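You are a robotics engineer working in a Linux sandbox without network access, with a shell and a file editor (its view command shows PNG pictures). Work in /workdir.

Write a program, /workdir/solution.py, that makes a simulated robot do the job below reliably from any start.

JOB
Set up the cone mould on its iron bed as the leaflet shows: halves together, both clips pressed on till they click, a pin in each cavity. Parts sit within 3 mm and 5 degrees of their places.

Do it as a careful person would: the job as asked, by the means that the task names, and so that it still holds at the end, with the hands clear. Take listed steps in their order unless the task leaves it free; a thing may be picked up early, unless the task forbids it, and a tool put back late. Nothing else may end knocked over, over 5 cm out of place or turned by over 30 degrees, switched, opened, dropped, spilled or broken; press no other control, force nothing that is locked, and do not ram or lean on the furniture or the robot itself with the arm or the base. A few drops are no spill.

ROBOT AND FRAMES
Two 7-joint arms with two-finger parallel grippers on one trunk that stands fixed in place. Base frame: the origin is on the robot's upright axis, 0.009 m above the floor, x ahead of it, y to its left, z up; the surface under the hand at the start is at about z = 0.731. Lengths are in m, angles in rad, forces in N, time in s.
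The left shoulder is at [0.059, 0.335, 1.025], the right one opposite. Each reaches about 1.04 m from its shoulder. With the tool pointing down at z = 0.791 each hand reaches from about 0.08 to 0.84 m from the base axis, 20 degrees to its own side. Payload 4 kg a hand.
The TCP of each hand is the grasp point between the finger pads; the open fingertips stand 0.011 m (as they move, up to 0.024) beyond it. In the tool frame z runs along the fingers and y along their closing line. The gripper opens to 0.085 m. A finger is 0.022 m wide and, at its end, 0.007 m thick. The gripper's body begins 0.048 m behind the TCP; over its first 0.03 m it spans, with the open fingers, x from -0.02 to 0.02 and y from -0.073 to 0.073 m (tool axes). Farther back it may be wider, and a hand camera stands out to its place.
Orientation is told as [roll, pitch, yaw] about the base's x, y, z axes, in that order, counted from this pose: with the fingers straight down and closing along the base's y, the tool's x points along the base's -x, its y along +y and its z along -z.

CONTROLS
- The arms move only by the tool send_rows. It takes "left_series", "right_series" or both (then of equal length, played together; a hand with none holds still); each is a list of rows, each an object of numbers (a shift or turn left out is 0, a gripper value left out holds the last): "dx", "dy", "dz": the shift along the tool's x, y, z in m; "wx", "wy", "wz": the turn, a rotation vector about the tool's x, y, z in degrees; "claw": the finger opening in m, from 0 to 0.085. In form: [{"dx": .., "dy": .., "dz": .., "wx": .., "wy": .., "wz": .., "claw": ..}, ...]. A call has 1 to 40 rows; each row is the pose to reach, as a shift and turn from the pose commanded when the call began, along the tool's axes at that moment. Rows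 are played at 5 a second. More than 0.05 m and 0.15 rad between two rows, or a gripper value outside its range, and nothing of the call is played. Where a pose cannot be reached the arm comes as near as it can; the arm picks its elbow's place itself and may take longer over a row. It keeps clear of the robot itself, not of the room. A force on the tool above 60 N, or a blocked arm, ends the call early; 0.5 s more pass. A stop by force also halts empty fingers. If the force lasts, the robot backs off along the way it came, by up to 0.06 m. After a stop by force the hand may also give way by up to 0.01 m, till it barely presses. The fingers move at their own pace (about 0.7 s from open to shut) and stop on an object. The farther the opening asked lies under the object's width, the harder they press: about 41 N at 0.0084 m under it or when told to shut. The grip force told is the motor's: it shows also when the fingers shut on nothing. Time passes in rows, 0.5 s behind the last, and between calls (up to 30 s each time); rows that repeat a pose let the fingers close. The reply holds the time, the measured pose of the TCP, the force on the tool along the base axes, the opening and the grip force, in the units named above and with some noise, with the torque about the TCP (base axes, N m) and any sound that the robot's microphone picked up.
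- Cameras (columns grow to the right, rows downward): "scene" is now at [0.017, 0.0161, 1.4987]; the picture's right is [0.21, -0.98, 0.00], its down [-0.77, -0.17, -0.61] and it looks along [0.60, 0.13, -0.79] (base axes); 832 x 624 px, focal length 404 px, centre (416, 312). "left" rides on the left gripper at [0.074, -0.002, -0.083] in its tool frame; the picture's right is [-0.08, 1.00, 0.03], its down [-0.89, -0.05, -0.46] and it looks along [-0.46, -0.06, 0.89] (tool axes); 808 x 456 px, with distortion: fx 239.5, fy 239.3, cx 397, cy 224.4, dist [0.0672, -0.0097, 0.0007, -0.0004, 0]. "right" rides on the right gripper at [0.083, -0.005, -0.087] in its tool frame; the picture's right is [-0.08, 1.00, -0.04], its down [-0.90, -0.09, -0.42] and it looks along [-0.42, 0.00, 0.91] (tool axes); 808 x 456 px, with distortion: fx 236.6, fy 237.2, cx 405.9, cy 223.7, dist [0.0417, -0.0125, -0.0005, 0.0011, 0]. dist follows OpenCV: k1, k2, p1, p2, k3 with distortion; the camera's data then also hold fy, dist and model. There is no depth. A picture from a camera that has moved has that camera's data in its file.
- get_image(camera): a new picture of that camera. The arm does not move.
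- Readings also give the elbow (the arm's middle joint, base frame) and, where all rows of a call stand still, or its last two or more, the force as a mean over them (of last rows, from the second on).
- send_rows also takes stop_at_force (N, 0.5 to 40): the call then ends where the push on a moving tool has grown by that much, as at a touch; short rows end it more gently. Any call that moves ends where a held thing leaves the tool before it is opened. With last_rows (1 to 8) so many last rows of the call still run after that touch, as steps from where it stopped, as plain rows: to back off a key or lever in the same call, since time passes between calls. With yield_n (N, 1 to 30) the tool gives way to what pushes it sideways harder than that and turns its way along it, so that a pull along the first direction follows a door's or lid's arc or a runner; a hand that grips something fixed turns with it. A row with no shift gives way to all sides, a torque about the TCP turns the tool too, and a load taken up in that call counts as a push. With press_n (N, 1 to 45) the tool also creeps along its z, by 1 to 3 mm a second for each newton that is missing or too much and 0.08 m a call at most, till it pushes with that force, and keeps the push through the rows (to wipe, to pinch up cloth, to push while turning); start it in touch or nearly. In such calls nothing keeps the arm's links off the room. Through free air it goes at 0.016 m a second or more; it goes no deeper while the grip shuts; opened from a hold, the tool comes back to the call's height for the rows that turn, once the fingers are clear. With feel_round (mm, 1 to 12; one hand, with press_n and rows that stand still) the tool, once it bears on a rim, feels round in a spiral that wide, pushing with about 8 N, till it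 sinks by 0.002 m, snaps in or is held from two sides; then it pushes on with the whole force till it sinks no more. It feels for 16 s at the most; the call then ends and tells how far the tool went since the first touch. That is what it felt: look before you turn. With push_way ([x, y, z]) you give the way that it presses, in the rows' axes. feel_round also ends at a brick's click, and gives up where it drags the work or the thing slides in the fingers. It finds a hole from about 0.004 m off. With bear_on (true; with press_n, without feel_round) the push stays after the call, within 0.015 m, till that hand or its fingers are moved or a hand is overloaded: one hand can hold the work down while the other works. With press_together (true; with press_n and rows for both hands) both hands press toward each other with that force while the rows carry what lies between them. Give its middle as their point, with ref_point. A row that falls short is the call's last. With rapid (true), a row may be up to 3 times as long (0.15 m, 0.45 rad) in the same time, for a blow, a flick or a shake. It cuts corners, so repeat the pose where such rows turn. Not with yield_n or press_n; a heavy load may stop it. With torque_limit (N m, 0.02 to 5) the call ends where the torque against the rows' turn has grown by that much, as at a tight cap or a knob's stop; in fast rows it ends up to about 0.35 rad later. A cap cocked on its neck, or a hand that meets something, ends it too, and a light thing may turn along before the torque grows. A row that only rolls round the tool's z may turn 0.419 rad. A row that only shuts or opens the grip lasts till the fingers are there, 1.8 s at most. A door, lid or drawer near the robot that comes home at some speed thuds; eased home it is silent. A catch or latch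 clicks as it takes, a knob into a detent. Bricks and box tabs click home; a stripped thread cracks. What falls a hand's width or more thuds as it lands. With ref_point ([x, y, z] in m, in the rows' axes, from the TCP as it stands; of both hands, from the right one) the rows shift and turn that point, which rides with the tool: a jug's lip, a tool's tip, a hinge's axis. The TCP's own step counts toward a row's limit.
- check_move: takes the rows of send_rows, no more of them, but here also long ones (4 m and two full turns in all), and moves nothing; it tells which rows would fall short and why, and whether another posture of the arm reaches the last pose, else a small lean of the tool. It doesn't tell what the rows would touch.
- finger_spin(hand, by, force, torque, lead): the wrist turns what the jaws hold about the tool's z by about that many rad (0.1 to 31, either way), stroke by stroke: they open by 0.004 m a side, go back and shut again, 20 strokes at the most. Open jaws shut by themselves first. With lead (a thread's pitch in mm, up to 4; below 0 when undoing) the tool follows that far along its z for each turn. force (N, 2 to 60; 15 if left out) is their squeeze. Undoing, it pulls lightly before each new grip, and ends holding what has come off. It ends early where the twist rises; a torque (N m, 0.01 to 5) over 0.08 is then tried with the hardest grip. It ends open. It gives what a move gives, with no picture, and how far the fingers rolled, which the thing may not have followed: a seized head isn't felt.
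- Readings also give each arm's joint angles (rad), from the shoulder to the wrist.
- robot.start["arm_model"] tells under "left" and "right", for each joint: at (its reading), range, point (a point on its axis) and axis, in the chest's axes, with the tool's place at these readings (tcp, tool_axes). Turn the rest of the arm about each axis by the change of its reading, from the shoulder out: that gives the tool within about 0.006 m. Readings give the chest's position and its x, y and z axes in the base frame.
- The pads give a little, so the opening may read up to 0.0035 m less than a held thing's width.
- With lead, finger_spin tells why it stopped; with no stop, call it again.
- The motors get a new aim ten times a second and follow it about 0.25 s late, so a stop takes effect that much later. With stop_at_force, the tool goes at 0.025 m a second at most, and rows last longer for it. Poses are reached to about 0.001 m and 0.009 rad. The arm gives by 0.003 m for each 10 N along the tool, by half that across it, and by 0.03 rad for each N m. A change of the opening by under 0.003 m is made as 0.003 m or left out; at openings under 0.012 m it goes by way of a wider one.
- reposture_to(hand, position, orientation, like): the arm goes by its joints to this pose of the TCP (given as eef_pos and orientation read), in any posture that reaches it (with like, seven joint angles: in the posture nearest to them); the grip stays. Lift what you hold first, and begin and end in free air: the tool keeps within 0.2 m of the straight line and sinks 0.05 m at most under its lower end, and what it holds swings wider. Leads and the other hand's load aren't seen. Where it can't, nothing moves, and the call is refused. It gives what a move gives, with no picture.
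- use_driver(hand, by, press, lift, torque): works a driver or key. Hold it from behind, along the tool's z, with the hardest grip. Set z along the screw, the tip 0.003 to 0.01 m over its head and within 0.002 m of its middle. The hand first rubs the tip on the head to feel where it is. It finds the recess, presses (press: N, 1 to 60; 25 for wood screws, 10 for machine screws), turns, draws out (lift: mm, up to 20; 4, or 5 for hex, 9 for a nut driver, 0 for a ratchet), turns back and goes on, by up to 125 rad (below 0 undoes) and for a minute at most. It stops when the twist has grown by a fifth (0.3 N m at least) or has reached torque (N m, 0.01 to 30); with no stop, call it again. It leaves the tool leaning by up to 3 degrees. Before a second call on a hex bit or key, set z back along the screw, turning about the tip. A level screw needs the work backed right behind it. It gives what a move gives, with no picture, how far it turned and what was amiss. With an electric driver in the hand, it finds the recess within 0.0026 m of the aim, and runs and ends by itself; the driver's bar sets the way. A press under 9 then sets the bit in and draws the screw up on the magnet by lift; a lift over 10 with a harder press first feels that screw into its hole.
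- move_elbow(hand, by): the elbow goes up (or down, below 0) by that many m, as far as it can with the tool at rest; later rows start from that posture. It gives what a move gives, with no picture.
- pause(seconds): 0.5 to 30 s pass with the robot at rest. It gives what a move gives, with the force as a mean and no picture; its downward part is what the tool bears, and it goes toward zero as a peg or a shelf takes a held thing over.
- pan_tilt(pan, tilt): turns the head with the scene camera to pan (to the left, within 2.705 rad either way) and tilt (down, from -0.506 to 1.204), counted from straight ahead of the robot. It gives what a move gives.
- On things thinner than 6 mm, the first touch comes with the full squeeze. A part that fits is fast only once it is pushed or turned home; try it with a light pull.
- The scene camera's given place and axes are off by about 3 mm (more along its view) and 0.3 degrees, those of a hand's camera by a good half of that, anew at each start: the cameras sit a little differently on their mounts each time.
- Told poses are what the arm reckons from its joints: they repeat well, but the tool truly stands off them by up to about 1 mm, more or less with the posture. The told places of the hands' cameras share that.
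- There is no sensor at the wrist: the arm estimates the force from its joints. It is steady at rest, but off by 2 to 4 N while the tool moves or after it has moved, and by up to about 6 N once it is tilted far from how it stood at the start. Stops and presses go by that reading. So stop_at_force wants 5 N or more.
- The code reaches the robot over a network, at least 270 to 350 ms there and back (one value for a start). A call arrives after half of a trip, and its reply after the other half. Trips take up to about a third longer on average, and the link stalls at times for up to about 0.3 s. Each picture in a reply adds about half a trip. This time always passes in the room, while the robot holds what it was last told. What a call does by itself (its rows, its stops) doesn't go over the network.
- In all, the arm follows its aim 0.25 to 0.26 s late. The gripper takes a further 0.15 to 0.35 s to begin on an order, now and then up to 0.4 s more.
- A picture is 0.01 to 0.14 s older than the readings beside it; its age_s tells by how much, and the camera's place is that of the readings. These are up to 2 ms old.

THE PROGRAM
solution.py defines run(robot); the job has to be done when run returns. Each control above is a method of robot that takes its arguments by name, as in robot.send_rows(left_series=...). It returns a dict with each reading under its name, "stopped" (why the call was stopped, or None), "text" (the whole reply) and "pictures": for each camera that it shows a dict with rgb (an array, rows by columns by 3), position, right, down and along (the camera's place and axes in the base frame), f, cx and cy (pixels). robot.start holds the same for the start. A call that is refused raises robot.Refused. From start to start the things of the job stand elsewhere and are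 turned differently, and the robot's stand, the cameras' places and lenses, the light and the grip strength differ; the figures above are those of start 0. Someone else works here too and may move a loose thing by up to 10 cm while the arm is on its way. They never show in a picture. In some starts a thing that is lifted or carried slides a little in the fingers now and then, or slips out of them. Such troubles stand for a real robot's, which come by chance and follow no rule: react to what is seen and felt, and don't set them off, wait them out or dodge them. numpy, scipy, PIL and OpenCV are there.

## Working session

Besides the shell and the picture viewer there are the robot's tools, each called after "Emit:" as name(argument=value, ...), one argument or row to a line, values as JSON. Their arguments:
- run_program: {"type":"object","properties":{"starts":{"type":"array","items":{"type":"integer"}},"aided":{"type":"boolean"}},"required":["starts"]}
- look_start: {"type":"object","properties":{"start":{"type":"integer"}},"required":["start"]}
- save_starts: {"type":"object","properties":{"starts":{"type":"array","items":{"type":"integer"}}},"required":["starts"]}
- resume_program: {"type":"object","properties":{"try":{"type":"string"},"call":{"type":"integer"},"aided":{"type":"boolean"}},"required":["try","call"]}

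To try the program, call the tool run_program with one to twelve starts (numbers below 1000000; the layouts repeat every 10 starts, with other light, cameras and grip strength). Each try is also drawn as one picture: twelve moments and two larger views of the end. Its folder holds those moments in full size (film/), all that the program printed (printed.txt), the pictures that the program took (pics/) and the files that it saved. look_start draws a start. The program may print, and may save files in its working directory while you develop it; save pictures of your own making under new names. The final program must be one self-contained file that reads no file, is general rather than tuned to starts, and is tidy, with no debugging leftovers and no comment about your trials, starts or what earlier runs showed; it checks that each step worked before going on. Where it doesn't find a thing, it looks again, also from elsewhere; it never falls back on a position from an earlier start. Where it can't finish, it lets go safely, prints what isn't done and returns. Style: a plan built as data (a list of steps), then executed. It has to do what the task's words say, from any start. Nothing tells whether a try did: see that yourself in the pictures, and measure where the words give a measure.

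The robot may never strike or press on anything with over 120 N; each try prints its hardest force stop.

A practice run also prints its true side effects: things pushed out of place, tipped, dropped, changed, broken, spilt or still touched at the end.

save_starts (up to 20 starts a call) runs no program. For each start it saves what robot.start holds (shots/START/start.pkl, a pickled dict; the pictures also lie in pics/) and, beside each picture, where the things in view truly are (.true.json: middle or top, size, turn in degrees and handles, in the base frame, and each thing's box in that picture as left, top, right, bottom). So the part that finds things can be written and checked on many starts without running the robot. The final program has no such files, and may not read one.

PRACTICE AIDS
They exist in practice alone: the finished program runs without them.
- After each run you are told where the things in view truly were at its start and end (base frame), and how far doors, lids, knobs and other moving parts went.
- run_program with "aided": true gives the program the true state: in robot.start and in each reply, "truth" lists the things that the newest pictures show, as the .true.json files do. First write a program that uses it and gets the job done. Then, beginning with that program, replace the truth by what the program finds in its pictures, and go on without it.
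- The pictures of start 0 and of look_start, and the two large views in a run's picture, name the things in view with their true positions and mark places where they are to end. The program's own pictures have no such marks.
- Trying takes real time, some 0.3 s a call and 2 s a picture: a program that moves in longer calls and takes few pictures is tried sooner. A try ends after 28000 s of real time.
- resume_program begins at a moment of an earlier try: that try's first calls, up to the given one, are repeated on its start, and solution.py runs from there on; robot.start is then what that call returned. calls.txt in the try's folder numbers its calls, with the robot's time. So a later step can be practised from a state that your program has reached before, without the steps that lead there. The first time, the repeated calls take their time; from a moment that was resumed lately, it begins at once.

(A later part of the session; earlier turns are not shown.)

```bash
cd /workdir && cat src/20_vision.py src/30_arm.py
```

```text
# ---------------------------------------------------------------------------------------------
# Pictures
# ---------------------------------------------------------------------------------------------

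def sample(image, pixels, outside=0.0):
    """The image's values at these (column, row) places; pixels has two leading dimensions."""
    pixels = np.asarray(pixels, np.float32)
    return cv2.remap(image, pixels[..., 0], pixels[..., 1], cv2.INTER_LINEAR,
                     borderMode=cv2.BORDER_CONSTANT, borderValue=outside)


def ramp(value, low, high):
    return np.clip((value - low) / (high - low), 0, 1)


def told_pose(picture):
    axes = np.array([picture["right"], picture["down"], picture["along"]], float).T
    return frame(picture["position"], Rotation.from_matrix(axes).as_matrix())


class View:
    """A picture with its camera, and a mask of what the robot's own body leaves open."""

    def __init__(self, camera, picture, fix=np.eye(4)):
        self.camera = camera
        self.told = told_pose(picture)
        self.pose = self.told @ fix
        self.image = cv2.GaussianBlur(np.asarray(picture["rgb"], np.float32), (0, 0), 0.6)
        self.focal = np.array([picture["f"], picture.get("fy", picture["f"])])
        self.centre = np.array([picture["cx"], picture["cy"]]) - PIXEL_ORIGIN
        self.dist = np.array(picture.get("dist", np.zeros(5)), float)
        r = np.arange(0, 1.7, 0.02)
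        slope = 1 + 3 * self.dist[0] * r ** 2 + 5 * self.dist[1] * r ** 4
        self.rim = r[np.cumprod(slope > 0.6) > 0].max()
        self.open = np.zeros(self.image.shape[:2], np.uint8)
        self.open[4:-4, 4:-4] = 1
        self.tints = {}

    @property
    def eye(self):
        return self.pose[:3, 3]

    def pixels(self, local, clamp=False):
        """Pixels of points in the camera's frame. What the lens does not cover goes far outside,
        or with clamp only just outside."""
        flat = local[..., :2] / np.maximum(local[..., 2:], 1e-4)
        x, y = flat[..., 0], flat[..., 1]
        full = x * x + y * y
        inside = full < self.rim ** 2
        r2 = np.minimum(full, self.rim ** 2)
        k1, k2, p1, p2, k3 = self.dist
        gain = 1 + r2 * (k1 + r2 * (k2 + r2 * k3))
        bent = np.stack([x * gain + inside * (2 * p1 * x * y + p2 * (r2 + 2 * x * x)),
                         y * gain + inside * (p1 * (r2 + 2 * y * y) + 2 * p2 * x * y)], -1)
        pixels = bent * self.focal + self.centre
        return np.clip(pixels, -2e4, 2e4) if clamp else np.where(inside[..., None], pixels, -1e3)

    def project(self, points, clamp=False):
        return self.pixels(apply(inverse(self.pose), points), clamp)

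    def shows(self, pixels):
        height, width = self.open.shape
        spot = np.rint(pixels).astype(int)
        return self.open[np.clip(spot[..., 1], 0, height - 1), np.clip(spot[..., 0], 0, width - 1)] > 0

    def blank(self, mask, corners, margin):
        """Clear the mask where a convex solid shows."""
        local = apply(inverse(self.pose), corners)
        local = local[local[:, 2] > 0.004]
        if len(local) >= 3:
            hull = cv2.convexHull(np.rint(self.pixels(local, clamp=True)).astype(np.int32))
            cv2.fillConvexPoly(mask, hull, 0)
            cv2.polylines(mask, [hull], True, 0, 2 * margin + 1)

    def learn_tints(self, bench_points):
        """Rate each pixel from 0 to 1 for each material, by its colour against the bare bench."""
        pixels = self.project(bench_points)
        pixels = pixels[self.shows(pixels)]
        colours = sample(self.image, pixels[None])[0] if len(pixels) > 30 else self.image[::9, ::9].reshape(-1, 3)
        warmth = np.log((colours[:, 0] + 8) / (colours[:, 2] + 8))
        bench = np.median(colours[warmth <= np.percentile(warmth, 25) + 0.15], axis=0)
        red, green, blue = cv2.split(np.log((self.image + 8) / (bench + 8)))
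        light, reddish, yellowish = (red + green + blue) / 3, red - green, green - blue
        hue, warm = np.degrees(np.arctan2(yellowish, reddish)), red - blue
        self.tints = {
            "red": ramp(reddish, 0.12, 0.35) * ramp(hue, 32, 20),
            "wood": ramp(warm, 0.15, 0.35) * ramp(hue, 8, 20) * ramp(hue, 95, 82),
            "brass": ramp(warm, 0.2, 0.5) * ramp(hue, 45, 58) * ramp(hue, 100, 88),
            "black": ramp(light, -0.25, -0.75) * ramp(np.hypot(reddish, yellowish), 0.4, 0.25),
            "paper": ramp(light + 1.5 * np.minimum(warm, 0.15), 0.0, 0.5) * ramp(warm, 0.45, 0.3),
        }

    def nearest_edges(self, pixels, normals, reach):
        """For each pixel, how far along its normal the best edge lies, and how strong that is."""
        steps = np.arange(-reach - 1, reach + 1.01, 0.5)
        line = pixels[:, None] + steps[:, None] * normals[:, None]
        beside = 1.2 * normals[:, None, ::-1] * (1, -1)
        profile = sum(sample(self.image, line + k * beside) for k in (-1, 0, 1)) / 3
        slope = norm(profile[:, 2:] - profile[:, :-2])
        before, peak, after, steps = slope[:, :-2], slope[:, 1:-1], slope[:, 2:], steps[2:-2]
        merit = np.where((peak >= before) & (peak > after), peak, 0)
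        rows, best = np.arange(len(pixels)), (merit * np.exp(-2 * (steps / reach) ** 2)).argmax(1)
        a, b, c = before[rows, best], peak[rows, best], after[rows, best]
        return steps[best] + 0.25 * np.clip((c - a) / np.maximum(2 * b - a - c, 1e-6), -1, 1), merit[rows, best]


@dataclass
class Match:
    """Points on a shape's edges, paired with edges in one picture."""
    points: np.ndarray
    normals: np.ndarray
    found: np.ndarray
    offsets: np.ndarray
    weights: np.ndarray


def match_edges(shape, view, in_camera, reach, screens=()):
    """Pair the shape's visible edges with the picture's. screens are solids that may hide it."""
    eye = inverse(in_camera)[:3, 3]
    spacing = 3 * norm(eye - shape.middle) / view.focal[0]
    points, ways = shape.seen_edges(eye, spacing)
    pixels = view.pixels(apply(in_camera, points))
    along = view.pixels(apply(in_camera, points + 0.1 * spacing * ways)) - pixels
    keep = view.shows(pixels) & (norm(along) > 0.06) & (norm(along) < 5)
    for solid, pose in screens:
        local = inverse(pose) @ view.pose
        keep[keep] = ~solid.hides(apply(local @ in_camera, points[keep]), local[:3, 3], 0.7 * MM)
    points, pixels, normals = points[keep], pixels[keep], unit(along[keep])[:, ::-1] * (1, -1)
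    if not keep.any():
        return Match(points, normals, pixels, np.zeros(0), np.zeros(0))
    offsets, strength = view.nearest_edges(pixels, normals, reach)
    return Match(points, normals, pixels + offsets[:, None] * normals, offsets, np.clip((strength - 3) / 12, 0, 1))


@dataclass
class Fit:
    values: np.ndarray
    support: float
    count: int
    doubt: np.ndarray


def fit_edges(sights, leeway, reaches=(5, 4, 3, 2.5, 2)):
    """Find the values that lay model edges on picture edges.

    Each sight is (shape, view, place, screens), where place(values) is the shape's pose in that
    camera's frame. leeway tells how far from zero each value may be expected to lie."""
    leeway = np.asarray(leeway, float)
    scaled, identity = np.zeros(len(leeway)), np.eye(len(leeway))
    for reach in reaches:
        slopes, misses, weights = [], [], []
        for shape, view, place, screens in sights:
            pose = place(scaled * leeway)
            match = match_edges(shape, view, pose, reach, screens)
            poses = np.array([pose] + [place((scaled + 1e-3 * step) * leeway) for step in identity])
            miss = ((match.found - view.pixels(apply_each(poses, match.points), True)) * match.normals).sum(-1)
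            slopes.append((miss[0] - miss[1:]).T / 1e-3)
            misses.append(miss[0])
            weights.append(match.weights)
        slope, miss, weight = np.vstack(slopes), np.concatenate(misses), np.concatenate(weights)
        step = np.zeros(len(leeway))
        for width in (0.6 * reach, 0.4 * reach, 0.25 * reach):
            trust = weight / (1 + ((miss - slope @ step) / width) ** 2) ** 1.5
            firmness = slope.T @ (slope * trust[:, None]) + identity
            step = np.linalg.solve(firmness, slope.T @ (trust * miss) - scaled)
        scaled = scaled + step
    agreement = np.minimum(2 * weight, 1) * np.exp(-((miss - slope @ step) / 0.9) ** 2)
    return Fit(scaled * leeway, agreement.sum() / max(len(miss), 1), len(miss),
               np.sqrt(np.diag(inverse(firmness))) * leeway)


NO_EVIDENCE = 0.35


class Evidence:
    """The materials seen in several views, leaving out what known things may account for."""

    def __init__(self, views, known=()):
        self.views, self.known, self.maps = list(views), list(known), {}

    def tint_map(self, view, tint):
        if (view, tint) not in self.maps:
            clear, unlike = np.ones_like(view.open), view.open.copy()
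            for thing in self.known:
                for piece in thing.shape.pieces:
                    mask = unlike if tint in thing.kind.mimics else clear
                    corners = apply(thing.pose, piece)
                    view.blank(mask, np.vstack([corners, (corners + np.roll(corners, 1, 0)) / 2]), 2)
            values = view.tints[tint] - np.float32(NO_EVIDENCE)
            telling = ((unlike > 0) & ((clear > 0) | (values > 0))).astype(np.float32)
            self.maps[view, tint] = cv2.merge([values * telling, telling])
        return self.maps[view, tint]

    def at(self, tint, points):
        """From -0.5 (something else) to 1 (this material in every view) for points of shape (n, m, 3)."""
        total = sum(sample(self.tint_map(view, tint), view.project(points)) for view in self.views)
        return total[..., 0] / (total[..., 1] + 0.1 * len(self.views)) / (1 - NO_EVIDENCE)

    def merit(self, probes, poses):
        return sum(weight * self.at(tint, apply_each(poses, points)).mean(1) for tint, weight, points in probes)


def search(merit, spans, tries=1200, kept=16, rounds=7):
    """Good sets of values within plus or minus their spans, best first."""
    chance = np.random.default_rng(0)
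    values = chance.uniform(-1, 1, (tries, len(spans)))
    values[0] = 0
    values = values[np.argsort(-merit(values * spans))[:kept]]
    for scatter in np.geomspace(0.2, 0.015, rounds):
        brood = values[:, None] + scatter * chance.normal(size=(kept, 24, len(spans))) * chance.random((kept, 24, len(spans)))
        brood[:, 0] = values
        brood = np.clip(brood, -1.1, 1.1)
        merits = merit(brood.reshape(-1, len(spans)) * spans).reshape(kept, -1)
        values = brood[np.arange(kept), merits.argmax(1)]
    order = np.argsort(-merits.max(1))
    return values[order] * spans, merits.max(1)[order]


# ---------------------------------------------------------------------------------------------
# The robot
# ---------------------------------------------------------------------------------------------

DOWN = frame(axes=np.diag([-1.0, 1.0, -1.0]))
WIDE_OPEN = 0.085


def zyz_angles(axes, bend):
    """Angles of three joints about z, y and z that give these axes; bend is the middle one's sign."""
    return np.stack([np.arctan2(bend * axes[:, 1, 2], bend * axes[:, 0, 2]),
                     bend * np.arccos(np.clip(axes[:, 2, 2], -1, 1)),
                     np.arctan2(bend * axes[:, 2, 1], -bend * axes[:, 2, 0])], 1)


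class Arm:
    """Kinematics of one arm. Every method takes a stack of postures or poses."""

    def __init__(self, model, chest):
        self.range = np.array(model["range"])
        self.points = apply(chest, model["point"])
        self.axes = unit(np.array(model["axis"]) @ chest[:3, :3].T)
        self.tool = chest @ frame(model["tcp"], Rotation.from_matrix(np.transpose(model["tool_axes"])).as_matrix())
        self.tool, self.points, self.axes = (a[0] for a in self.forward(-np.array([model["at"]])))
        self.signs = np.sign((self.axes * [Z, Y, Z, Y, Z, Y, Z]).sum(1))
        self.shoulder = self.points[1]
        self.upper, self.fore, self.hand = norm(np.diff([*self.points[1::2], self.tool[:3, 3]], axis=0))

    def forward(self, joints):
        """Tool poses, and a point on each joint's axis with that axis."""
        moved = np.tile(np.eye(4), (len(joints), 1, 1))
        points, axes = [], []
        for point, axis, by in zip(self.points, self.axes, np.transpose(joints)):
            points.append(moved[:, :3, :3] @ point + moved[:, :3, 3])
            axes.append(moved[:, :3, :3] @ axis)
            spin = np.zeros((4, 4))
            spin[:3, :3] = [[0, -axis[2], axis[1]], [axis[2], 0, -axis[0]], [-axis[1], axis[0], 0]]
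            spin[:3, 3] = -spin[:3, :3] @ point
            by = by[:, None, None]
            moved = moved @ (np.eye(4) + np.sin(by) * spin + (1 - np.cos(by)) * (spin @ spin))
        return moved @ self.tool, np.stack(points, 1), np.stack(axes, 1)

    def settle(self, joints, poses, rounds=4):
        """The nearest postures that reach the poses, and whether they do."""
        for last in np.arange(rounds + 1) == rounds:
            tools, points, axes = self.forward(joints)
            error = np.c_[poses[:, :3, 3] - tools[:, :3, 3],
                          0.3 * rotvec(poses[:, :3, :3] @ tools[:, :3, :3].transpose(0, 2, 1))]
            if last:
                return joints, norm(error) < MM
            rates = np.concatenate([np.cross(axes, tools[:, None, :3, 3] - points), 0.3 * axes], 2)
            pull = np.linalg.solve(rates.transpose(0, 2, 1) @ rates + 1e-4 * np.eye(6), error[..., None])
            joints = joints + np.clip((rates @ pull)[..., 0], -0.5, 0.5)

    def postures(self, poses, swivel, bend):
        """Postures for the poses, with the elbow swung out from upright by swivel and the wrist bent
        one way or the other, and whether each one reaches its pose."""
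        wrist = poses[:, :3, 3] - self.hand * poses[:, :3, 2] - self.shoulder
        out, span = unit(wrist), np.clip(norm(wrist), 0.2, self.upper + self.fore - 0.002)
        up = unit(Z - out * out[:, 2:])
        lean = np.radians(swivel)[:, None] * np.sign(self.shoulder[1])
        up = up * np.cos(lean) + np.cross(up, out) * np.sin(lean)
        along = (span ** 2 + self.upper ** 2 - self.fore ** 2) / (2 * span)
        elbow = out * along[:, None] + up * np.sqrt(self.upper ** 2 - along ** 2)[:, None]
        upper, fore, hinge = unit(elbow), unit(out * span[:, None] - elbow), np.cross(up, out)
        upper_axes, fore_axes = (np.stack([np.cross(hinge, v), hinge, v], 2) for v in (upper, fore))
        ahead = np.where(upper[:, 0] > -0.6 * np.abs(upper[:, 1]), 1, -1)
        at_wrist = fore_axes.transpose(0, 2, 1) @ poses[:, :3, :3] @ self.tool[:3, :3].T
        joints = np.c_[zyz_angles(upper_axes, ahead), np.arccos((upper * fore).sum(1)), zyz_angles(at_wrist, bend)]
        return self.settle(joints * self.signs, poses)

    def room(self, joints):
        """How far each posture stays from the joints' ends."""
        return np.minimum(joints - self.range[:, 0], self.range[:, 1] - joints).min(-1)

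    def balls(self, joints):
        """Centres and radii of balls that enclose the links, down to the gripper's body."""
        tools, points, _ = self.forward(joints)
        knots = [points[:, 1], points[:, 3], points[:, 5], tools[:, :3, 3] - 0.125 * tools[:, :3, 2]]
        centres, radii = [], []
        for (a, b), count, ends in zip(chain(knots), (9, 8, 7), ((0.06, 0.07), (0.07, 0.055), (0.055, 0.044))):
            centres.append(np.linspace(a, b, count, axis=1))
            radii.append(np.linspace(*ends, count))
        return np.concatenate(centres, 1), np.concatenate(radii)


class Body:
    """The robot's controls in terms of poses, and its pictures with its own body masked out."""

    def __init__(self, robot):
        self.robot, self.state = robot, dict(robot.start)
        chest = frame(self.state["chest position"], np.transpose(self.state["chest axes"]))
        self.arms = {hand: Arm(self.state["arm_model"][hand], chest) for hand in HANDS}
        self.aims = {hand: self.pose(hand) for hand in HANDS}
        self.mounts = {hand: inverse(self.pose(hand)) @ told_pose(self.state["pictures"][hand]) for hand in HANDS}
        self.fixes = {camera: np.eye(4) for camera in (*HANDS, "scene")}
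        self.unsure = set()

    def pose(self, hand):
        axes = Rotation.from_euler("xyz", self.state[hand + "_orientation"]).as_matrix()
        return frame(self.state[hand + "_eef_pos"], axes) @ DOWN

    def joints(self, hand):
        return np.array(self.state[hand + "_joint angles"])

    def opening(self, hand):
        return float(np.clip(self.state[hand + "_width"], 0, 0.086))

    def force(self, hand):
        return np.array(self.state[hand + "_contact_force"])

    def call(self, control, **arguments):
        try:
            reply = getattr(self.robot, control)(**arguments)
        except self.robot.Refused as refusal:
            raise Setback(f"{control} was refused: {refusal}") from refusal
        self.state.update(reply)
        return reply

    def rows(self, hand, poses, opening=None):
        rows = []
        for pose in poses:
            step = inverse(self.aims[hand]) @ pose
            values = np.r_[step[:3, 3], np.degrees(rotvec(step[:3, :3]))].tolist()
            rows.append(dict(zip(("dx", "dy", "dz", "wx", "wy", "wz"), values)))
            if opening is not None:
                rows[-1]["claw"] = float(np.clip(opening, 0, WIDE_OPEN))
        return rows

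    def glide(self, hand, *goals, stride=0.03, opening=None, dwell=1, **options):
        """Move straight from goal to goal. Returns why the move was stopped, if it was."""
        poses = []
        for a, b in chain([self.aims[hand], *goals]):
            step = inverse(a) @ b
            count = int(max(norm(step[:3, 3]) / stride, norm(rotvec(step[:3, :3])) / 0.13)) + 1
            poses += [blend(a, b, (i + 1) / count) for i in range(count)]
        poses += poses[-1:] * dwell
        for first in range(0, len(poses), 40):
            batch = poses[first:first + 40]
            stopped = self.call("send_rows", **{hand + "_series": self.rows(hand, batch, opening)}, **options)["stopped"]
            self.aims[hand] = batch[-1]
            at_ease = norm(self.force(hand)) < 7
            astray = at_ease and norm((batch[-1] - self.pose(hand))[:3, 3]) > 6 * MM
            if stopped or astray or (at_ease and hand in self.unsure):
                self.aims[hand] = self.pose(hand)
                self.unsure.discard(hand)
            if stopped:
                self.unsure.add(hand)
                return stopped
        return None

    def jaws(self, hand, opening):
        """Set the jaws and return the opening that they come to."""
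        self.glide(hand, self.aims[hand], opening=opening, dwell=2)
        return self.opening(hand)

    def swing(self, hand, joints):
        """Go to a posture by the joints."""
        pose = self.arms[hand].forward([joints])[0][0]
        angles = Rotation.from_matrix((pose @ DOWN)[:3, :3]).as_euler("xyz")
        stopped = self.call("reposture_to", hand=hand, position=pose[:3, 3].tolist(), orientation=angles.tolist(),
                            like=np.asarray(joints).tolist())["stopped"]
        self.aims[hand] = self.pose(hand) if stopped else pose
        (self.unsure.add if stopped else self.unsure.discard)(hand)
        return stopped

    def camera_box(self, hand):
        """Corners of a box around the hand's camera and its bracket, in the tool frame."""
        x, y, z = self.mounts[hand][:3, 3]
        return np.array([(0.03, y - 0.052, z - 0.04), (x + 0.024, y + 0.052, z + 0.01)])

    def look(self, camera):
        return self.view(camera, self.call("get_image", camera=camera)["pictures"][camera])

    def view(self, camera, picture):
        view = View(camera, picture, self.fixes[camera])
        ball = unit(np.vstack([ring(1, z, 12) for z in (-2, -0.6, 0, 0.6, 2)]))
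        for hand in HANDS:
            boxes = list(hand_boxes(self.opening(hand)))
            centres, radii = self.arms[hand].balls([self.joints(hand)])
            links = [centre + 1.25 * radius * ball for centre, radius in zip(centres[0], radii)]
            if hand == camera:
                links = links[:-8]
            else:
                boxes.append(self.camera_box(hand))
            for low, high in boxes:
                view.blank(view.open, apply(self.pose(hand), box(*np.linspace(low, high, 3).T)), 5 if hand == camera else 4)
            for a, b in chain(links):
                view.blank(view.open, np.vstack([a, b]), 2)
        return view
```

```bash
cd /workdir && cat src/40_bench.py src/50_space.py
```

```text
# ---------------------------------------------------------------------------------------------
# What is on the bench
# ---------------------------------------------------------------------------------------------

@dataclass(eq=False)
class Kind:
    """A sort of thing: its shape, where which material shows (probes), the materials that it may be
    taken for (mimics), the ways it can rest on a level top, and turns that keep its outline (twins)."""
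    name: str
    shape: Shape
    probes: list = field(default_factory=list)
    mimics: tuple = ()
    rests: list = field(default_factory=list)
    twins: list = field(default_factory=list)
    heart: np.ndarray = None

    def __post_init__(self):
        self.heart = self.shape.middle if self.heart is None else self.heart
        self.twins = [np.eye(4)] + [about(self.heart, twin) for twin in self.twins]
        rests = [rest @ frame(-self.heart) for rest in self.rests]
        self.rests = [shift(z=-apply(rest, self.shape.corners)[:, 2].min()) @ rest for rest in rests]


def make_kinds(size):
    mm = size * MM
    upright, over = np.eye(4), turn(X, 180)
    wood = box(np.linspace(-82, 82, 12), (-7, 8), (3, 43)) * mm
    bend = [(21.4, 1.4), (21.4, -8), (21.4, -17), (23.5, -27), (8, 1.4)]
    halves = {name: Kind(name, half_shape(size, dowels), [("wood", 1, wood)], mimics,
                         [upright, turn(X, -90), over] + [turn(X, 90 + tip) for tip in tips],
                         [turn(axis, 180) for axis in (X, Y, Z)], Z * HALF_HEIGHT / 2 * mm)
              for name, dowels, tips, mimics in (("dark half", True, (-22, 22), ("wood", "brass", "red", "black")),
                                                 ("pale half", False, (0,), ("wood", "brass")))}
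    return halves | {
        "clip": Kind("clip", clip_shape(size), [("red", 1, prism(bend + mirrored(bend), -6, 6)[:, [2, 0, 1]] * mm)],
                     ("red",), [turn(Y, 90), over, upright, turn(X, 85)], [], -Z * 10 * mm),
        "pin": Kind("pin", pin_shape(size),
                    [("brass", 0.5, np.vstack([ring(11, 1, 10), ring(8, -3, 6)]) * mm),
                     ("black", 0.5, np.vstack([ring(5.5, z, 6) for z in (12, 18, 24)]) * mm)],
                    ("brass", "black", "wood"), [turn(X, 103)], [], np.zeros(3)),
        "rack": Kind("rack", rack_shape(size), [("wood", 1, box((-15, 15), np.linspace(-77, 77, 8), (3, 43)) * mm)],
                     ("wood", "brass", "red"), [upright]),
        "bed": Kind("bed", bed_shape(size), mimics=("black",)),
    }


@dataclass(eq=False)
class Thing:
    kind: Kind
    pose: np.ndarray
    quality: float = 1.0
    resting: bool = True

    @property
    def shape(self):
        return self.kind.shape

    @property
    def place(self):
        return apply(self.pose, self.kind.heart)

    def depth(self, points):
        return self.shape.depth(apply(inverse(self.pose), points))


RESTING = np.array([4 * MM, 4 * MM, 0.4 * MM, 0.004, 0.004, 0.1])
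FREE = np.array([4 * MM, 4 * MM, 4 * MM, 0.1, 0.1, 0.1])
GOOD_ENOUGH = 0.3


def refine(thing, evidence, leeway, axes=np.eye(3), reaches=(5, 3.5, 2.5, 2)):
    """The thing with its edges laid on the pictures; it shifts and turns along the axes by about leeway."""
    pivot = frame(thing.place, axes)
    onward = inverse(pivot) @ thing.pose
    screens = [(other.shape, other.pose) for other in evidence.known]
    views = [view for view in evidence.views if view.shows(view.project(apply(thing.pose, thing.shape.corners))).any()]
    if not views:
        return Thing(thing.kind, thing.pose, 0.0, thing.resting)
    sights = [(thing.shape, view, lambda v, eye=inverse(view.pose) @ pivot: eye @ nudge(v) @ onward, screens)
              for view in views]
    fit = fit_edges(sights, leeway, reaches)
    pose = pivot @ nudge(fit.values) @ onward
    colour = ramp(evidence.merit(thing.kind.probes, pose[None])[0], -0.1, 0.35) if thing.kind.probes else 1.0
    return Thing(thing.kind, pose, fit.support * colour * fit.count / (fit.count + 10), thing.resting)


def hunt(guess, evidence, spans, leeway, axes=np.eye(3), tries=1200):
    """The best pose for a thing within the spans (shifts and turns along the axes) around a guess."""
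    kind, pivot = guess.kind, frame(guess.place, axes)
    onward = inverse(pivot) @ guess.pose
    values, merits = search(lambda v: evidence.merit(kind.probes, pivot @ nudges(v) @ onward), np.array(spans), tries)
    best, tried = Thing(kind, guess.pose, 0.0, guess.resting), []
    for pose in (pivot @ nudges(values) @ onward)[merits > max(0.1, 0.75 * merits[0])]:
        corners = apply(pose, kind.shape.corners)
        if len(tried) < 3 and all(tree.query(corners)[0].max() > 10 * MM for tree in tried):
            tried.append(cKDTree(corners))
            for twin in kind.twins:
                found = refine(Thing(kind, pose @ twin, 0.0, guess.resting), evidence, leeway, axes)
                best = max(best, found, key=lambda thing: thing.quality)
    return best


def grid(xs, ys, z):
    x, y = np.meshgrid(xs, ys, indexing="ij")
    return np.stack([x, y, np.full_like(x, z)], -1)


def bench_height(views):
    """The height at which the grain of the bench agrees between the views."""
    grains = []
    for view in views:
        grey = np.log(view.image.mean(2) + 8)
        grains.append(np.clip(grey - cv2.GaussianBlur(grey, (0, 0), 4), -0.04, 0.04) * view.open)

    def agreement(z):
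        points = grid(np.arange(0.3, 0.8, 0.003), np.arange(-0.4, 0.4, 0.008), z)
        layers = np.array([sample(grain, view.project(points)) for view, grain in zip(views, grains)])
        return (layers.sum(0) ** 2 - (layers ** 2).sum(0)).sum()

    return max(np.arange(0.68, 0.80, 0.002), key=agreement)


def edge_directions(image, shown):
    """Edge strength, capped, as a vector at twice the edge's angle."""
    grey = np.log(image + 8)
    slope = (cv2.Sobel(grey, cv2.CV_32F, 0, 1) + 1j * cv2.Sobel(grey, cv2.CV_32F, 1, 0)) / 8
    doubled = slope ** 2 / (np.abs(slope) ** 2 + 0.04 ** 2) * ndimage.binary_erosion(shown, iterations=2)
    return np.dstack([doubled.real, doubled.imag]).astype(np.float32)


def fit_bed(views, pose, size, screens=(), reaches=(6, 4, 3, 2.5, 2)):
    """The bed's pose, the size of the kit and the quality of the match."""
    def moved(v):
        return pose @ shift(*v[:3]) @ turn(Z, v[3])

    shape = bed_shape(size)
    fit = fit_edges([(shape, view, lambda v, eye=inverse(view.pose): eye @ moved(v) @ enlarge(1 + v[4]), screens)
                     for view in views], (4 * MM, 4 * MM, 3 * MM, 3, 0.04), reaches)
    return moved(fit.values), size * (1 + fit.values[4]), fit.support


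def find_bed(views, z):
    """Slide the outline of the bed over top views of the bench, then fit the best places."""
    cell = 0.002
    points = grid(np.arange(0.2, 1.1, cell), np.arange(-0.6, 0.6, cell), z + (PLATE + FENCE) / 2 * MM)
    edges, seen = 0, 1
    for view in views:
        pixels = view.project(points)
        edges = edges + edge_directions(sample(view.image, pixels).mean(2), view.shows(pixels))
        seen = seen + view.shows(pixels)
    edges = cv2.GaussianBlur((edges / seen[..., None]).astype(np.float32), (0, 0), 1.0)
    half, leads = 70, []
    for size in (0.92, 0.98, 1.04):
        outline, ways = bed_shape(size).seen_edges(np.array([0, 0, 0.5]), cell)
        weights = np.where(np.abs(ways[:, 0]) > 0.7, 1.0, 2.0) * (np.abs(ways[:, 2]) < 0.5)
        for yaw in range(0, 360, 4):
            spots = np.rint(apply(turn(Z, yaw), outline)[:, :2] / cell).astype(int) + half
            doubled = -np.exp(2j * np.radians(heading(ways.T) + yaw)) * weights / weights.sum()
            stencil = np.zeros((2 * half + 1, 2 * half + 1, 2), np.float32)
            np.add.at(stencil, tuple(spots.T), np.c_[doubled.real, doubled.imag])
            _, merit, _, (column, row) = cv2.minMaxLoc(cv2.matchTemplate(edges, stencil, cv2.TM_CCORR))
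            leads.append((merit, shift(*points[row + half, column + half, :2], z) @ turn(Z, yaw), size))
    leads.sort(key=lambda lead: -lead[0])
    return max((fit_bed(views, pose, size) for _, pose, size in leads[:10]), key=lambda found: found[2])


def find_leaflet(views, bed):
    """The standing card behind the bed: paper inside its border, something else outside."""
    evidence = Evidence(views)

    def border(margin):
        across, up = np.linspace(-200 - margin, 200 + margin, 11), np.linspace(-margin, 268 + margin, 8)
        return np.vstack([leaflet_face(across, up[[0, -1]]), leaflet_face(across[[0, -1]], up)]) * MM

    pose, size = bed @ shift(y=0.16), 1.0
    for margin, spans in ((25, (0.2, 0.14, 0.4, 0.15)), (10, (0.04, 0.04, 0.15, 0.1)), (4, (0.015, 0.015, 0.05, 0.05))):
        probes = [("paper", 1, border(-margin)), ("paper", -1, border(margin))]

        def merit(values):
            poses = pose @ nudges(values)
            poses[:, :3, :3] *= size + values[:, 6, None, None]
            return evidence.merit(probes, poses)

        values, merits = search(merit, np.insert(spans, 2, (0, 0, 0)), tries=2000, kept=8)
        pose, size = pose @ nudge(values[0]), size + values[0, 6]
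    return Thing(Kind("leaflet", leaflet_shape(size), mimics=("wood", "brass", "red", "black")), pose, merits[0])


class Bench:
    """The bench as last seen: its top and bounds, the fixed things, and the parts of the kit."""

    def __init__(self, pose, size):
        self.size, self.kinds = size, make_kinds(size)
        self.bed = Thing(self.kinds["bed"], pose)
        self.fixed, self.parts = [self.bed], []
        self.left, self.right, self.front, self.back = -0.5, 0.45, -0.3, 0.3
        self.clutter = np.zeros((0, 3))

    @property
    def z(self):
        return self.bed.pose[2, 3]

    def top(self, cell, height=0.0, inset=0.0):
        """Points over the part of the bench where the kit may lie."""
        return apply(self.bed.pose, grid(np.arange(self.left + inset, self.right, cell),
                                         np.arange(self.front + inset, self.back - inset, cell), height))

    def tint(self, view):
        points = self.top(0.012).reshape(-1, 3)
        for thing in self.fixed:
            local = inverse(thing.pose)
            points = points[~thing.shape.hides(apply(local, points), apply(local, view.eye), 5 * MM)]
        view.learn_tints(points)
        return view

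    def find_bounds(self, view):
        """Find the side wall, the back wall and the front edge, where the bench's colour ends."""
        def border(axis, steps, others):
            points = grid(steps, others, 0) if axis == 0 else grid(others, steps, 0).transpose(1, 0, 2)
            pixels = view.project(apply(self.bed.pose, points))
            colours, shown = np.log(sample(view.image, pixels) + 8), view.shows(pixels)
            both = shown[4:] & shown[:-4]
            change = (np.clip((colours[:-4] - colours[4:])[..., 2], -0.5, 0.5) * both).sum(1) / (both.sum(1) + 8)
            first = np.argmax(change > 0.6 * change.max())
            return steps[first + change[first:first + 5].argmax() + 2]

        self.left = border(0, np.arange(-0.4, -0.9, -0.004), np.arange(-0.25, 0.3, 0.005))
        self.back = border(1, np.arange(0.2, 0.7, 0.004), np.arange(self.left + 0.02, self.left + 0.2, 0.002))
        self.front = border(1, np.arange(-0.2, -0.6, -0.004), np.arange(-0.35, 0.35, 0.005))

    def leads(self, kind, evidence):
        """Places where the kind's material shows in the views, most promising first."""
        cell, large = 0.004, kind.shape.radius > 0.06
        found = []
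        for tint, _, _ in kind.probes:
            layers = np.array([self.top(cell, height, 0.015) for height in np.arange(0.012, 0.04 if large else 0.08, 0.011)])
            values = np.array([evidence.at(tint, layer) for layer in layers])
            values = ndimage.gaussian_filter(np.maximum(values, 0) ** 2, (0, 1, 1) * np.array(3.0 if large else 1.3))
            values[1:] *= 0.8
            peaks = (values == ndimage.maximum_filter(values, (15, 7, 7))) & (values > 0.04)
            found += list(layers[peaks][np.argsort(-values[peaks])][:12])
        return found

    def find(self, kind, count, views, known):
        """Up to count things of this kind that are not among the known ones."""
        evidence, found, spare = Evidence(views, known), [], []
        leads = self.leads(kind, evidence)
        span = 0.012 if kind.name == "pin" else 0.9 * kind.shape.radius
        for rests in (kind.rests[:1], kind.rests[1:] + [None]):
            for lead in leads:
                if len(found) == count or any(thing.depth(lead) < 4 * MM for thing in evidence.known):
                    continue
                best = max((self.hunt_at(kind, lead, rest, span, evidence) for rest in rests),
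                           key=lambda thing: thing.quality + 0.05 * thing.resting)
                if best.quality > 0.55 and self.has_room(best, evidence.known):
                    found.append(best)
                    evidence = Evidence(views, known + found)
                else:
                    spare.append(best)
        for thing in sorted(spare, key=lambda thing: -thing.quality - 0.05 * thing.resting):
            if len(found) < count and thing.quality > GOOD_ENOUGH and self.has_room(thing, known + found):
                found.append(thing)
        return found

    def hunt_at(self, kind, lead, rest, span, evidence):
        if rest is None:
            guess = Thing(kind, frame(lead - kind.heart), resting=False)
            return hunt(guess, evidence, (span, span, min(span, 0.03), 2.6, 2.6, 2.6), FREE, tries=6000)
        guess = Thing(kind, shift(*lead[:2], self.z) @ rest)
        return hunt(guess, evidence, (span, span, 0, 0, 0, np.pi), RESTING)

    def has_room(self, thing, others):
        inside = apply(thing.pose, np.vstack([points for _, _, points in thing.kind.probes]))
        clash = [np.mean(other.depth(inside) < 0) for other in others]
        return inside[:, 2].min() > self.z - 3 * MM and max(clash) < 0.2


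# ---------------------------------------------------------------------------------------------
# Free space and ways through it
# ---------------------------------------------------------------------------------------------

def box_skin(low, high, spacing):
    axes = [np.linspace(a, b, int((b - a) / spacing) + 2) for a, b in zip(low, high)]
    points = np.stack(np.meshgrid(*axes), -1).reshape(-1, 3)
    return points[((points == low) | (points == high)).any(1)]


def finger_points(opening):
    return np.vstack([box_skin(*hand_boxes(opening)[i], 4 * MM) for i in (0, 1, 5, 6)])


def palm_points(opening):
    return np.vstack([box_skin(*corners, 13 * MM) for corners in np.delete(hand_boxes(opening), (0, 1, 5, 6), 0)])


def skin(shape):
    """Points all over a shape."""
    edges = [(piece[a], piece[b]) for piece in shape.pieces for a, b, _ in ConvexHull(piece).simplices]
    points = np.vstack([shape.corners, spread(edges, 5 * MM)[0]])
    return points[np.unique(np.rint(points / (4 * MM)), axis=0, return_index=True)[1]]


class Space:
    """Distances to the things on the bench, each taken as solid down to the bench, and to the walls."""

    LEVELS = np.r_[0:90:2, 90:420:15] * MM

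    def __init__(self, bench, things):
        self.bench = bench
        self.to_map = shift(-bench.left, -bench.front) @ inverse(bench.bed.pose)
        self.extent = np.array([bench.right + 0.25 - bench.left, bench.back - bench.front])
        heights = np.zeros((self.extent / MM).astype(int), np.float32)
        for thing in things:
            for piece in thing.shape.pieces:
                self.draw(heights, apply(self.to_map @ thing.pose, piece))
        clutter = np.zeros_like(heights)
        spots = apply(self.to_map, bench.clutter)
        clutter[self.cells(spots, heights.shape)] = spots[:, 2]
        heights = np.maximum(heights, cv2.dilate(clutter, np.ones((5, 5), np.uint8)))
        self.gaps = np.empty((len(self.LEVELS), *heights.shape), np.uint8)
        below = np.full(heights.shape, 255, np.uint8)
        for i, (z, rise) in enumerate(zip(self.LEVELS, np.diff(self.LEVELS, prepend=0))):
            beside = cv2.distanceTransform((heights <= z).astype(np.uint8), cv2.DIST_L2, 5)
            self.gaps[i] = below = np.minimum(cv2.convertScaleAbs(np.minimum(beside, 200), alpha=2),
                                              cv2.add(below, round(2 * rise / MM)))

    @staticmethod
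    def cells(points, shape):
        return tuple(np.clip(np.rint(points[..., i] / MM).astype(int), 0, shape[i] - 1) for i in (0, 1))

    def draw(self, heights, corners):
        rows, columns = (slice(cells.min(), cells.max() + 1) for cells in self.cells(corners, heights.shape))
        spots = np.moveaxis(np.mgrid[rows, columns], 0, -1) * MM
        faces = np.unique(ConvexHull(corners).equations.round(7), axis=0)
        up = np.where(np.abs(faces[:, 2]) < 1e-6, 1e-6, faces[:, 2])
        crossings = (0.3 * MM - spots @ faces[:, :2].T - faces[:, 3]) / up
        top, bottom = crossings[..., up > 0].min(-1), crossings[..., up < 0].max(-1)
        heights[rows, columns] = np.maximum(heights[rows, columns], np.where(top >= bottom, top, 0))

    def gap(self, points):
        """Distance from each point to the nearest thing or wall; the bench top does not count."""
        points = apply(self.to_map, points)
        layer = np.clip(np.searchsorted(self.LEVELS, points[..., 2]) - 1, 0, None)
        things = (self.gaps[(layer, *self.cells(points, self.gaps.shape[1:]))] - 1.0) * (MM / 2)
        things += np.maximum(points[..., 2] - self.LEVELS[-1], 0)
        return np.minimum(things, np.minimum(points[..., 0], self.extent[1] - points[..., 1]) - 0.008)

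    def least_gap(self, poses, points):
        batches = np.array_split(poses, len(poses) // 200 + 1)
        return np.concatenate([self.gap(apply_each(batch, points)).min(1) for batch in batches])

    def least_height(self, poses, points):
        return (poses[:, 2, :3] @ points.T).min(1) + poses[:, 2, 3] - self.bench.z


def other_hand(hand):
    return HANDS[1 - HANDS.index(hand)]


def tool_pose(x, y, z, yaw, tilt):
    """At yaw 180 the camera is on the far side; tilt swings the fingers toward the camera's side."""
    return shift(x, y, z) @ turn(Z, yaw) @ turn(Y, tilt) @ DOWN


PARKED = {"left": tool_pose(0.33, 0.31, 1.08, 150, 10), "right": tool_pose(0.33, -0.42, 1.08, -150, 10)}


def shortfall(value, wanted):
    """0 where the value is as large as wanted, rising to 1 where it is zero."""
    return np.maximum(1 - value / wanted, 0) ** 2


class Pilot:
    """Chooses postures and takes the arms from one to the next without touching anything."""

    STYLES = np.array(list(itertools.product((-45, -20, 0, 20, 45), (1, -1))))

    def __init__(self, body):
        self.body = body
        self.parked = {hand: body.arms[hand].postures(PARKED[hand][None], np.array([5]), np.array([1]))[0][0]
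                       for hand in HANDS}

    def bulk_points(self, hand, opening):
        return np.vstack([palm_points(opening), box_skin(*self.body.camera_box(hand), 15 * MM)])

    def arm_gap(self, hand, joints, space, others):
        """Least distance of the links from the room, the head's post and the other arm in the posture others."""
        centres, radii = self.body.arms[hand].balls(joints)
        post = norm(centres[..., :2]) - 0.09
        gaps = np.minimum(np.minimum(space.gap(centres), centres[..., 2] - space.bench.z), post)
        other = self.body.arms[other_hand(hand)]
        balls, sizes = other.balls([others])
        gripper = apply(other.forward([others])[0][0], [(0.02, 0, -0.06)])
        apart = norm(centres[:, :, None] - np.vstack([balls[0], gripper])) - np.r_[sizes, 0.11]
        return (np.minimum(gaps, apart.min(-1)) - radii).min(1)

    def stances(self, hand, poses, rise, space):
        """For each pose and each style of posture, its cost and the posture at rise above that pose."""
        arm, count = self.body.arms[hand], len(self.STYLES)
        swivel, bend = np.tile(self.STYLES, (len(poses), 1)).T
        poses = np.repeat(poses, count, axis=0)
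        costs, raised = np.full(len(poses), np.inf), np.zeros((len(poses), 7))
        if len(poses):
            low, fine = arm.postures(poses, swivel, bend)
            fine &= arm.room(low) > 0.12
            if fine.any():
                low = low[fine]
                high, reached = arm.settle(low, shift(z=rise) @ poses[fine])
                room = np.minimum(arm.room(low), arm.room(high))
                gap = np.minimum(*(self.arm_gap(hand, q, space, self.parked[other_hand(hand)]) for q in (low, high)))
                drift = np.abs(high - low).max(1)
                cost = (3 * shortfall(room, 0.5) + 3 * shortfall(gap, 0.06) + shortfall(np.abs(low[:, 5]), 0.5)
                        + drift + 0.3 * (swivel[fine] / 45) ** 2)
                costs[fine] = np.where(reached & (room > 0.12) & (gap > 0.012) & (drift < 0.7), cost, np.inf)
                raised[fine] = high
        return costs.reshape(-1, count), raised.reshape(-1, count, 7)

    def way_gaps(self, hand, joints, space, points):
        """For each posture of a way, how far arm, hand and load stay from everything."""
        poses = self.body.arms[hand].forward(joints)[0]
        return np.min([space.least_gap(poses, points), space.least_height(poses, points),
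                       self.arm_gap(hand, joints, space, self.body.joints(other_hand(hand)))], axis=0)

    def ways(self, hand, start, goal, space, points):
        """Free ways from one posture to another, each with the gap that it keeps at every step.

        The joints turn evenly while the TCP keeps to a straight line or to a bow above or beside it."""
        arm = self.body.arms[hand]
        ends = arm.forward([start, goal])[0][:, :3, 3]
        count = int(max(8, np.abs(goal - start).max() / 0.1, norm(ends[1] - ends[0]) / 0.025))
        first, last = np.minimum(self.way_gaps(hand, np.array([start, goal]), space, points) - 3 * MM, 0.015)
        open_air = np.array([0.5, 0.4 * arm.shoulder[1], 0]) - ends.mean(0) * (1, 1, 0)
        for rise, pull in ((0, 0), (0.03, 0), (0.07, 0), (0.05, 0.5), (0.13, 0), (0.13, 0.6), (0.22, 0.3), (0.22, 1)):
            share = np.linspace(0, 1, count + int(rise / 0.012) + 1)[:, None]
            joints = start + share * (goal - start)
            poses = arm.forward(joints)[0]
            bow = 1 - np.abs(2 * share - 1) ** 3
            poses[:, :3, 3] = ends[0] + share * (ends[1] - ends[0]) + bow * (rise * Z + pull * open_air)
            joints, reached = arm.settle(joints, poses, 6)
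            wanted = np.interp(share[:, 0], (0, 0.3, 0.7, 1), (first, 0.015, 0.015, last))
            if reached.all() and self.passable(hand, joints, space, points, wanted):
                yield joints, poses, wanted

    def passable(self, hand, joints, space, points, wanted):
        room = self.body.arms[hand].room(joints)
        return (room.min() >= min(0.04, room[0] - 0.01) and np.abs(np.diff(joints, axis=0)).max() < 0.35
                and (self.way_gaps(hand, joints, space, points) >= wanted).all())

    def travel(self, hand, goal, space, load=np.zeros((0, 3))):
        """Take the arm to a posture. load is the points of what it holds, in the tool frame."""
        body, arm = self.body, self.body.arms[hand]
        start = body.joints(hand)
        points = np.vstack([finger_points(body.opening(hand))[::3], self.bulk_points(hand, body.opening(hand)), load])
        way = next(self.ways(hand, start, goal, space, points), None)
        if way is None:
            raise NoWay(f"the {hand} arm has no free way")
        joints, poses, wanted = way
        followed = [start]
        for pose in poses[1:]:
            followed.append(arm.settle(followed[-1][None], pose[None], 3)[0][0])
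        followed = np.array(followed)
        astray = np.abs(followed[-1] - goal).max()
        if (astray < 0.8 and self.passable(hand, followed, space, points, wanted)
                and self.passable(hand, np.linspace(followed[-1], goal, 5), space, points, wanted[-1])):
            stopped = body.glide(hand, *poses[1:], stride=0.04) or (astray > 0.15 and body.swing(hand, goal))
        else:
            stopped = self.swing_along(hand, joints, space, points, wanted)
        if stopped:
            raise Setback(f"the {hand} arm was stopped on its way: {stopped}")

    def swing_along(self, hand, joints, space, points, wanted):
        """Follow a way by the joints, in as few stretches as keep close to it."""
        arm, here = self.body.arms[hand], 0
        places = arm.forward(joints)[0][:, :3, 3]
        while here < len(joints) - 1:
            for there in range(len(joints) - 1, here, -1):
                stretch = np.linspace(joints[here], joints[there], there - here + 1)
                close = norm(arm.forward(stretch)[0][:, :3, 3] - places[here:there + 1]).max() < 0.04
                if close and self.passable(hand, stretch, space, points, wanted[here:there + 1]):
                    break
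            stopped = self.body.swing(hand, joints[there])
            if stopped:
                return stopped
            here = there
        return None
```

```bash
cd /workdir && cat dev/build.sh dev/lib.py dev/trace.py dev/x3.py dev/ex5.py dev/mont.py
```

```text
#!/bin/bash
cd /workdir
if [ "$1" = final ]; then cat src/*.py > solution.py; else cat src/*.py dev/trace.py "$@" > solution.py; fi
python3 -m py_compile solution.py && wc -l solution.py
import glob,pickle,sys,json,time,os
PIXEL_ORIGIN=0.5
for f in sorted(glob.glob('/workdir/src/*.py')): exec(compile(open(f).read(),f,'exec'))
from mont import mont
np.set_printoptions(precision=4,suppress=True,linewidth=160)
R0=np.diag([-1.,1,-1])
def draw(view,items,zoom=3,size=None,pad=25):
    pts=[]
    for shape,pose in items:
        m=match_edges(shape,view,inverse(view.pose)@pose,2)
        pts.append((view.project(apply(pose,m.points)),m))
    allp=np.vstack([p for p,m in pts]+[view.project(apply(pose,shape.middle[None]),True) for shape,pose in items])
    h,w=view.open.shape
    x0,y0=np.clip(allp.min(0)-pad,0,[w-20,h-20]).astype(int);x1,y1=np.clip(allp.max(0)+pad,[x0+10,y0+10],[w,h]).astype(int)
    if size: zoom=min(size[0]/(x1-x0),size[1]/(y1-y0))
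    im=(255*(np.clip(view.image[y0:y1,x0:x1,::-1],0,255)/255.)**0.7).astype(np.uint8)
    im=cv2.resize(im,None,fx=zoom,fy=zoom,interpolation=cv2.INTER_CUBIC)
    for p,m in pts:
        for q,o,wt in zip(p,m.offsets,m.weights):
            cv2.circle(im,tuple(np.rint((q-[x0,y0]+0.5)*zoom-0.5).astype(int)),1,(0,255,0) if abs(o)<0.8 and wt>0.2 else (255,0,255),-1)
    return im
class FakeRobot:
    class Refused(Exception): pass
    def __init__(s,start): s.start=start
def records(run):
    out=[]
    with open(run+'/shots.pkl','rb') as f:
        while True:
            try: out.append(pickle.load(f))
            except EOFError: return out
def load(run,which=None,fixes=True):
    b=Body(FakeRobot(pickle.load(open(run+'/start.pkl','rb'))));vs=[]
    for n,cam,pic,st,fx in records(run):
        if which is not None and n not in which: continue
        pic=dict(pic);pic['rgb']=cv2.imdecode(pic['rgb'],1);b.state.update(st)
        if fixes: b.fixes=fx
        v=b.view(cam,pic);v.n=n;v.st=st;vs.append(v)
    return b,vs
def truth(i):
    seen={}
    for k in (i%10,i%10+10):
      for c in ['scene','left','right']:
        for t in json.load(open(f'/workdir/shots/{k}/pics/000_{c}.true.json'))['things']: seen[(t['name'],tuple(np.round(t['centre'],2)))]=t
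    return list(seen.values())
def true_z(i): return [t for t in truth(i) if 'dark' in t['name']][0]['foot_top_z'][0]
def true_s(i): return [t for t in truth(i) if 'dark' in t['name']][0]['size'][0]/0.170
import pickle,time
np.set_printoptions(precision=3,suppress=True,linewidth=200)
_call=Body.call; _n=[0]
def call(self,control,**a):
    t=time.time()
    try: r=_call(self,control,**a)
    except Setback as e:
        print('   REFUSED',e); raise
    _n[0]+=1
    h=a.get('hand') or ('left' if 'left_series' in a else 'right' if 'right_series' in a else None)
    if control=='get_image':
        st={k:v for k,v in self.state.items() if k not in('pictures',)}
        pic=dict(r['pictures'][a['camera']]); pic['rgb']=cv2.imencode('.png',np.asarray(pic['rgb']))[1]
        pickle.dump((_n[0],a['camera'],pic,st,dict(self.fixes)),open('shots.pkl','ab'))
        print('   #%d image %s'%(_n[0],a['camera']))
    elif h and control!='check_move':
        rows=a.get(h+'_series')
        extra=[l for l in r['text'].split('\n') if not l.startswith(('left_','right_','time','chest','head','left joints','right joints'))]
        print('   #%d %.1f %s %s'%(_n[0],r['time'],control[:4],h[0]),len(rows) if rows else '',r[h+'_eef_pos'],r[h+'_orientation'],'F',r[h+'_contact_force'],'w',r[h+'_width'],*(['q',r[h+'_joint angles'],'dq',np.array(r[h+'_joint angles'])-a['like']] if 'like' in a else []),{k:v for k,v in a.items() if k not in('hand','position','orientation','like') and 'series' not in k} or '',*extra)
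    else: print('   #%d'%_n[0],control,r['text'][:200].replace('\n',' '))
    return r
Body.call=call
def run(robot):
    import sys
    out=sys.stdout; sys.stdout=open('log.txt','w')
    b=Body(robot); P=Pilot(b)
    pickle.dump({k:v for k,v in robot.start.items()},open('start.pkl','wb'))
    for h in HANDS: b.swing(h,P.parked[h])
    vs=[b.look('scene')]
    for h,spots in (('left',[(.45,.28),(.74,.30),(.68,.03)]),('right',[(.48,-.38),(.72,-.25),(.42,-.06)])):
        for x,y in spots:
            b.glide(h,tool_pose(x,y,1.04,180,25),stride=0.045); vs.append(b.look(h))
        b.glide(h,PARKED[h],stride=0.045)
    pose,size,q=find_bed(vs,bench_height(vs))
    B=Bench(pose,size);B.find_bounds(vs[0])
    for v in vs:B.tint(v)
    B.fixed.append(find_leaflet(vs,pose))
    sp=Space(B,B.fixed)
    for h in HANDS:
        for yaw,tilt,d in ((180,25,.2),(180,55,.2),(230,10,.19),(270,25,.22),(130,40,.19),(90,20,.22),(180,0,.17)):
            T=tool_pose(0,0,0,yaw,tilt)
            T[:3,3]=apply(pose,(0,-0.015,0.01))-apply(T,b.mounts[h][:3,3]+d*unit([-0.33,0,1]))
            c,q=P.stances(h,T[None],0,sp)
            c=c[0]+0.3*np.abs(q[0]-b.joints(h)).max(1)
            if np.isfinite(c.min()) and sp.least_gap(T[None],P.bulk_points(h,.085))[0]>0.01:
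                try: P.travel(h,q[0,c.argmin()],sp); b.look(h)
                except Setback as e: print(e,file=out)
        P.travel(h,P.parked[h],sp)
    sys.stdout.close(); sys.stdout=out
from lib import *
def describe(t,i):
    c=apply(t.pose,t.shape.middle)
    tt=min([x for x in truth(i) if t.kind.name.split()[-1] in x['name']] or [dict(centre=c*0,yaw=0,name='-')],key=lambda x:norm(x['centre']-c))
    yaw={'pin':heading(-t.pose[:3,2])-90,'clip':heading(t.pose[:3,2])}.get(t.kind.name,heading(t.pose[:3,0]))
    return '%s q%.2f %s %s dyaw %.0f tilt %.0f'%(tt['name'][:4],t.quality,'' if t.resting else 'FREE',((c-tt['centre'])*1e3).round(0),(yaw-tt['yaw']+180)%360-180,angle(t.pose[:3,2],Z))
if __name__=='__main__':
  ims=[];out={}
  for i in range(10):
    b,vs=load(f'runs/005_start{i}');t=time.time()
    z=bench_height(vs);t1=time.time()
    pose,size,q=find_bed(vs,z);t2=time.time()
    print('==',i,'z %.4f %.4f true %.3f'%(z,pose[2,3],true_z(i)),pose[:2,3],'yaw %.1f size %.3f true %.3f q %.2f'%(heading(pose[:3,0]),size,true_s(i),q),'%.1f %.1f'%(t1-t,t2-t1))
    B=Bench(pose,size)
    B.find_bounds(vs[0])
    for v in vs:B.tint(v)
    lf=find_leaflet(vs,pose);B.fixed.append(lf)
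    for v in vs:B.tint(v)
    B.fixed+=B.find(B.kinds['rack'],1,vs,B.fixed)
    print('  %.3f %.3f %.3f'%(B.left,B.back,B.front),describe(lf,i),'rack %.2f'%B.fixed[-1].quality,(inverse(pose)@B.fixed[-1].pose)[:3,3],'%.1fs'%(time.time()-t2))
    for k,n in(('pale half',2),('clip',2),('pin',4)):
        t=time.time();f=B.find(B.kinds[k],n,vs,B.fixed+B.parts);B.parts+=f
        print('  ',' | '.join(describe(x,i) for x in f),'%.1fs'%(time.time()-t))
    out[i]=(pose,size,[(t.kind.name,t.pose) for t in B.fixed+B.parts])
    ims.append(draw(vs[3],[(t.shape,t.pose) for t in B.fixed+B.parts],1))
  mont(ims[2:8],'pics/a.png');pickle.dump(out,open('dev/found.pkl','wb'))
import sys,cv2,numpy as np
def mont(files,out,cols=2,scale=1.0):
    ims=[cv2.imread(f) if isinstance(f,str) else f for f in files]
    h=max(i.shape[0] for i in ims);w=max(i.shape[1] for i in ims)
    ims=[cv2.copyMakeBorder(i,0,h-i.shape[0],0,w-i.shape[1],cv2.BORDER_CONSTANT) for i in ims]
    while len(ims)%cols: ims.append(np.zeros_like(ims[0]))
    m=np.vstack([np.hstack(ims[i:i+cols]) for i in range(0,len(ims),cols)])
    if scale!=1: m=cv2.resize(m,None,fx=scale,fy=scale,interpolation=cv2.INTER_AREA if scale<1 else cv2.INTER_CUBIC)
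    cv2.imwrite(out,m)
if __name__=='__main__':
    mont(sys.argv[4:],sys.argv[1],int(sys.argv[2]),float(sys.argv[3]))
```

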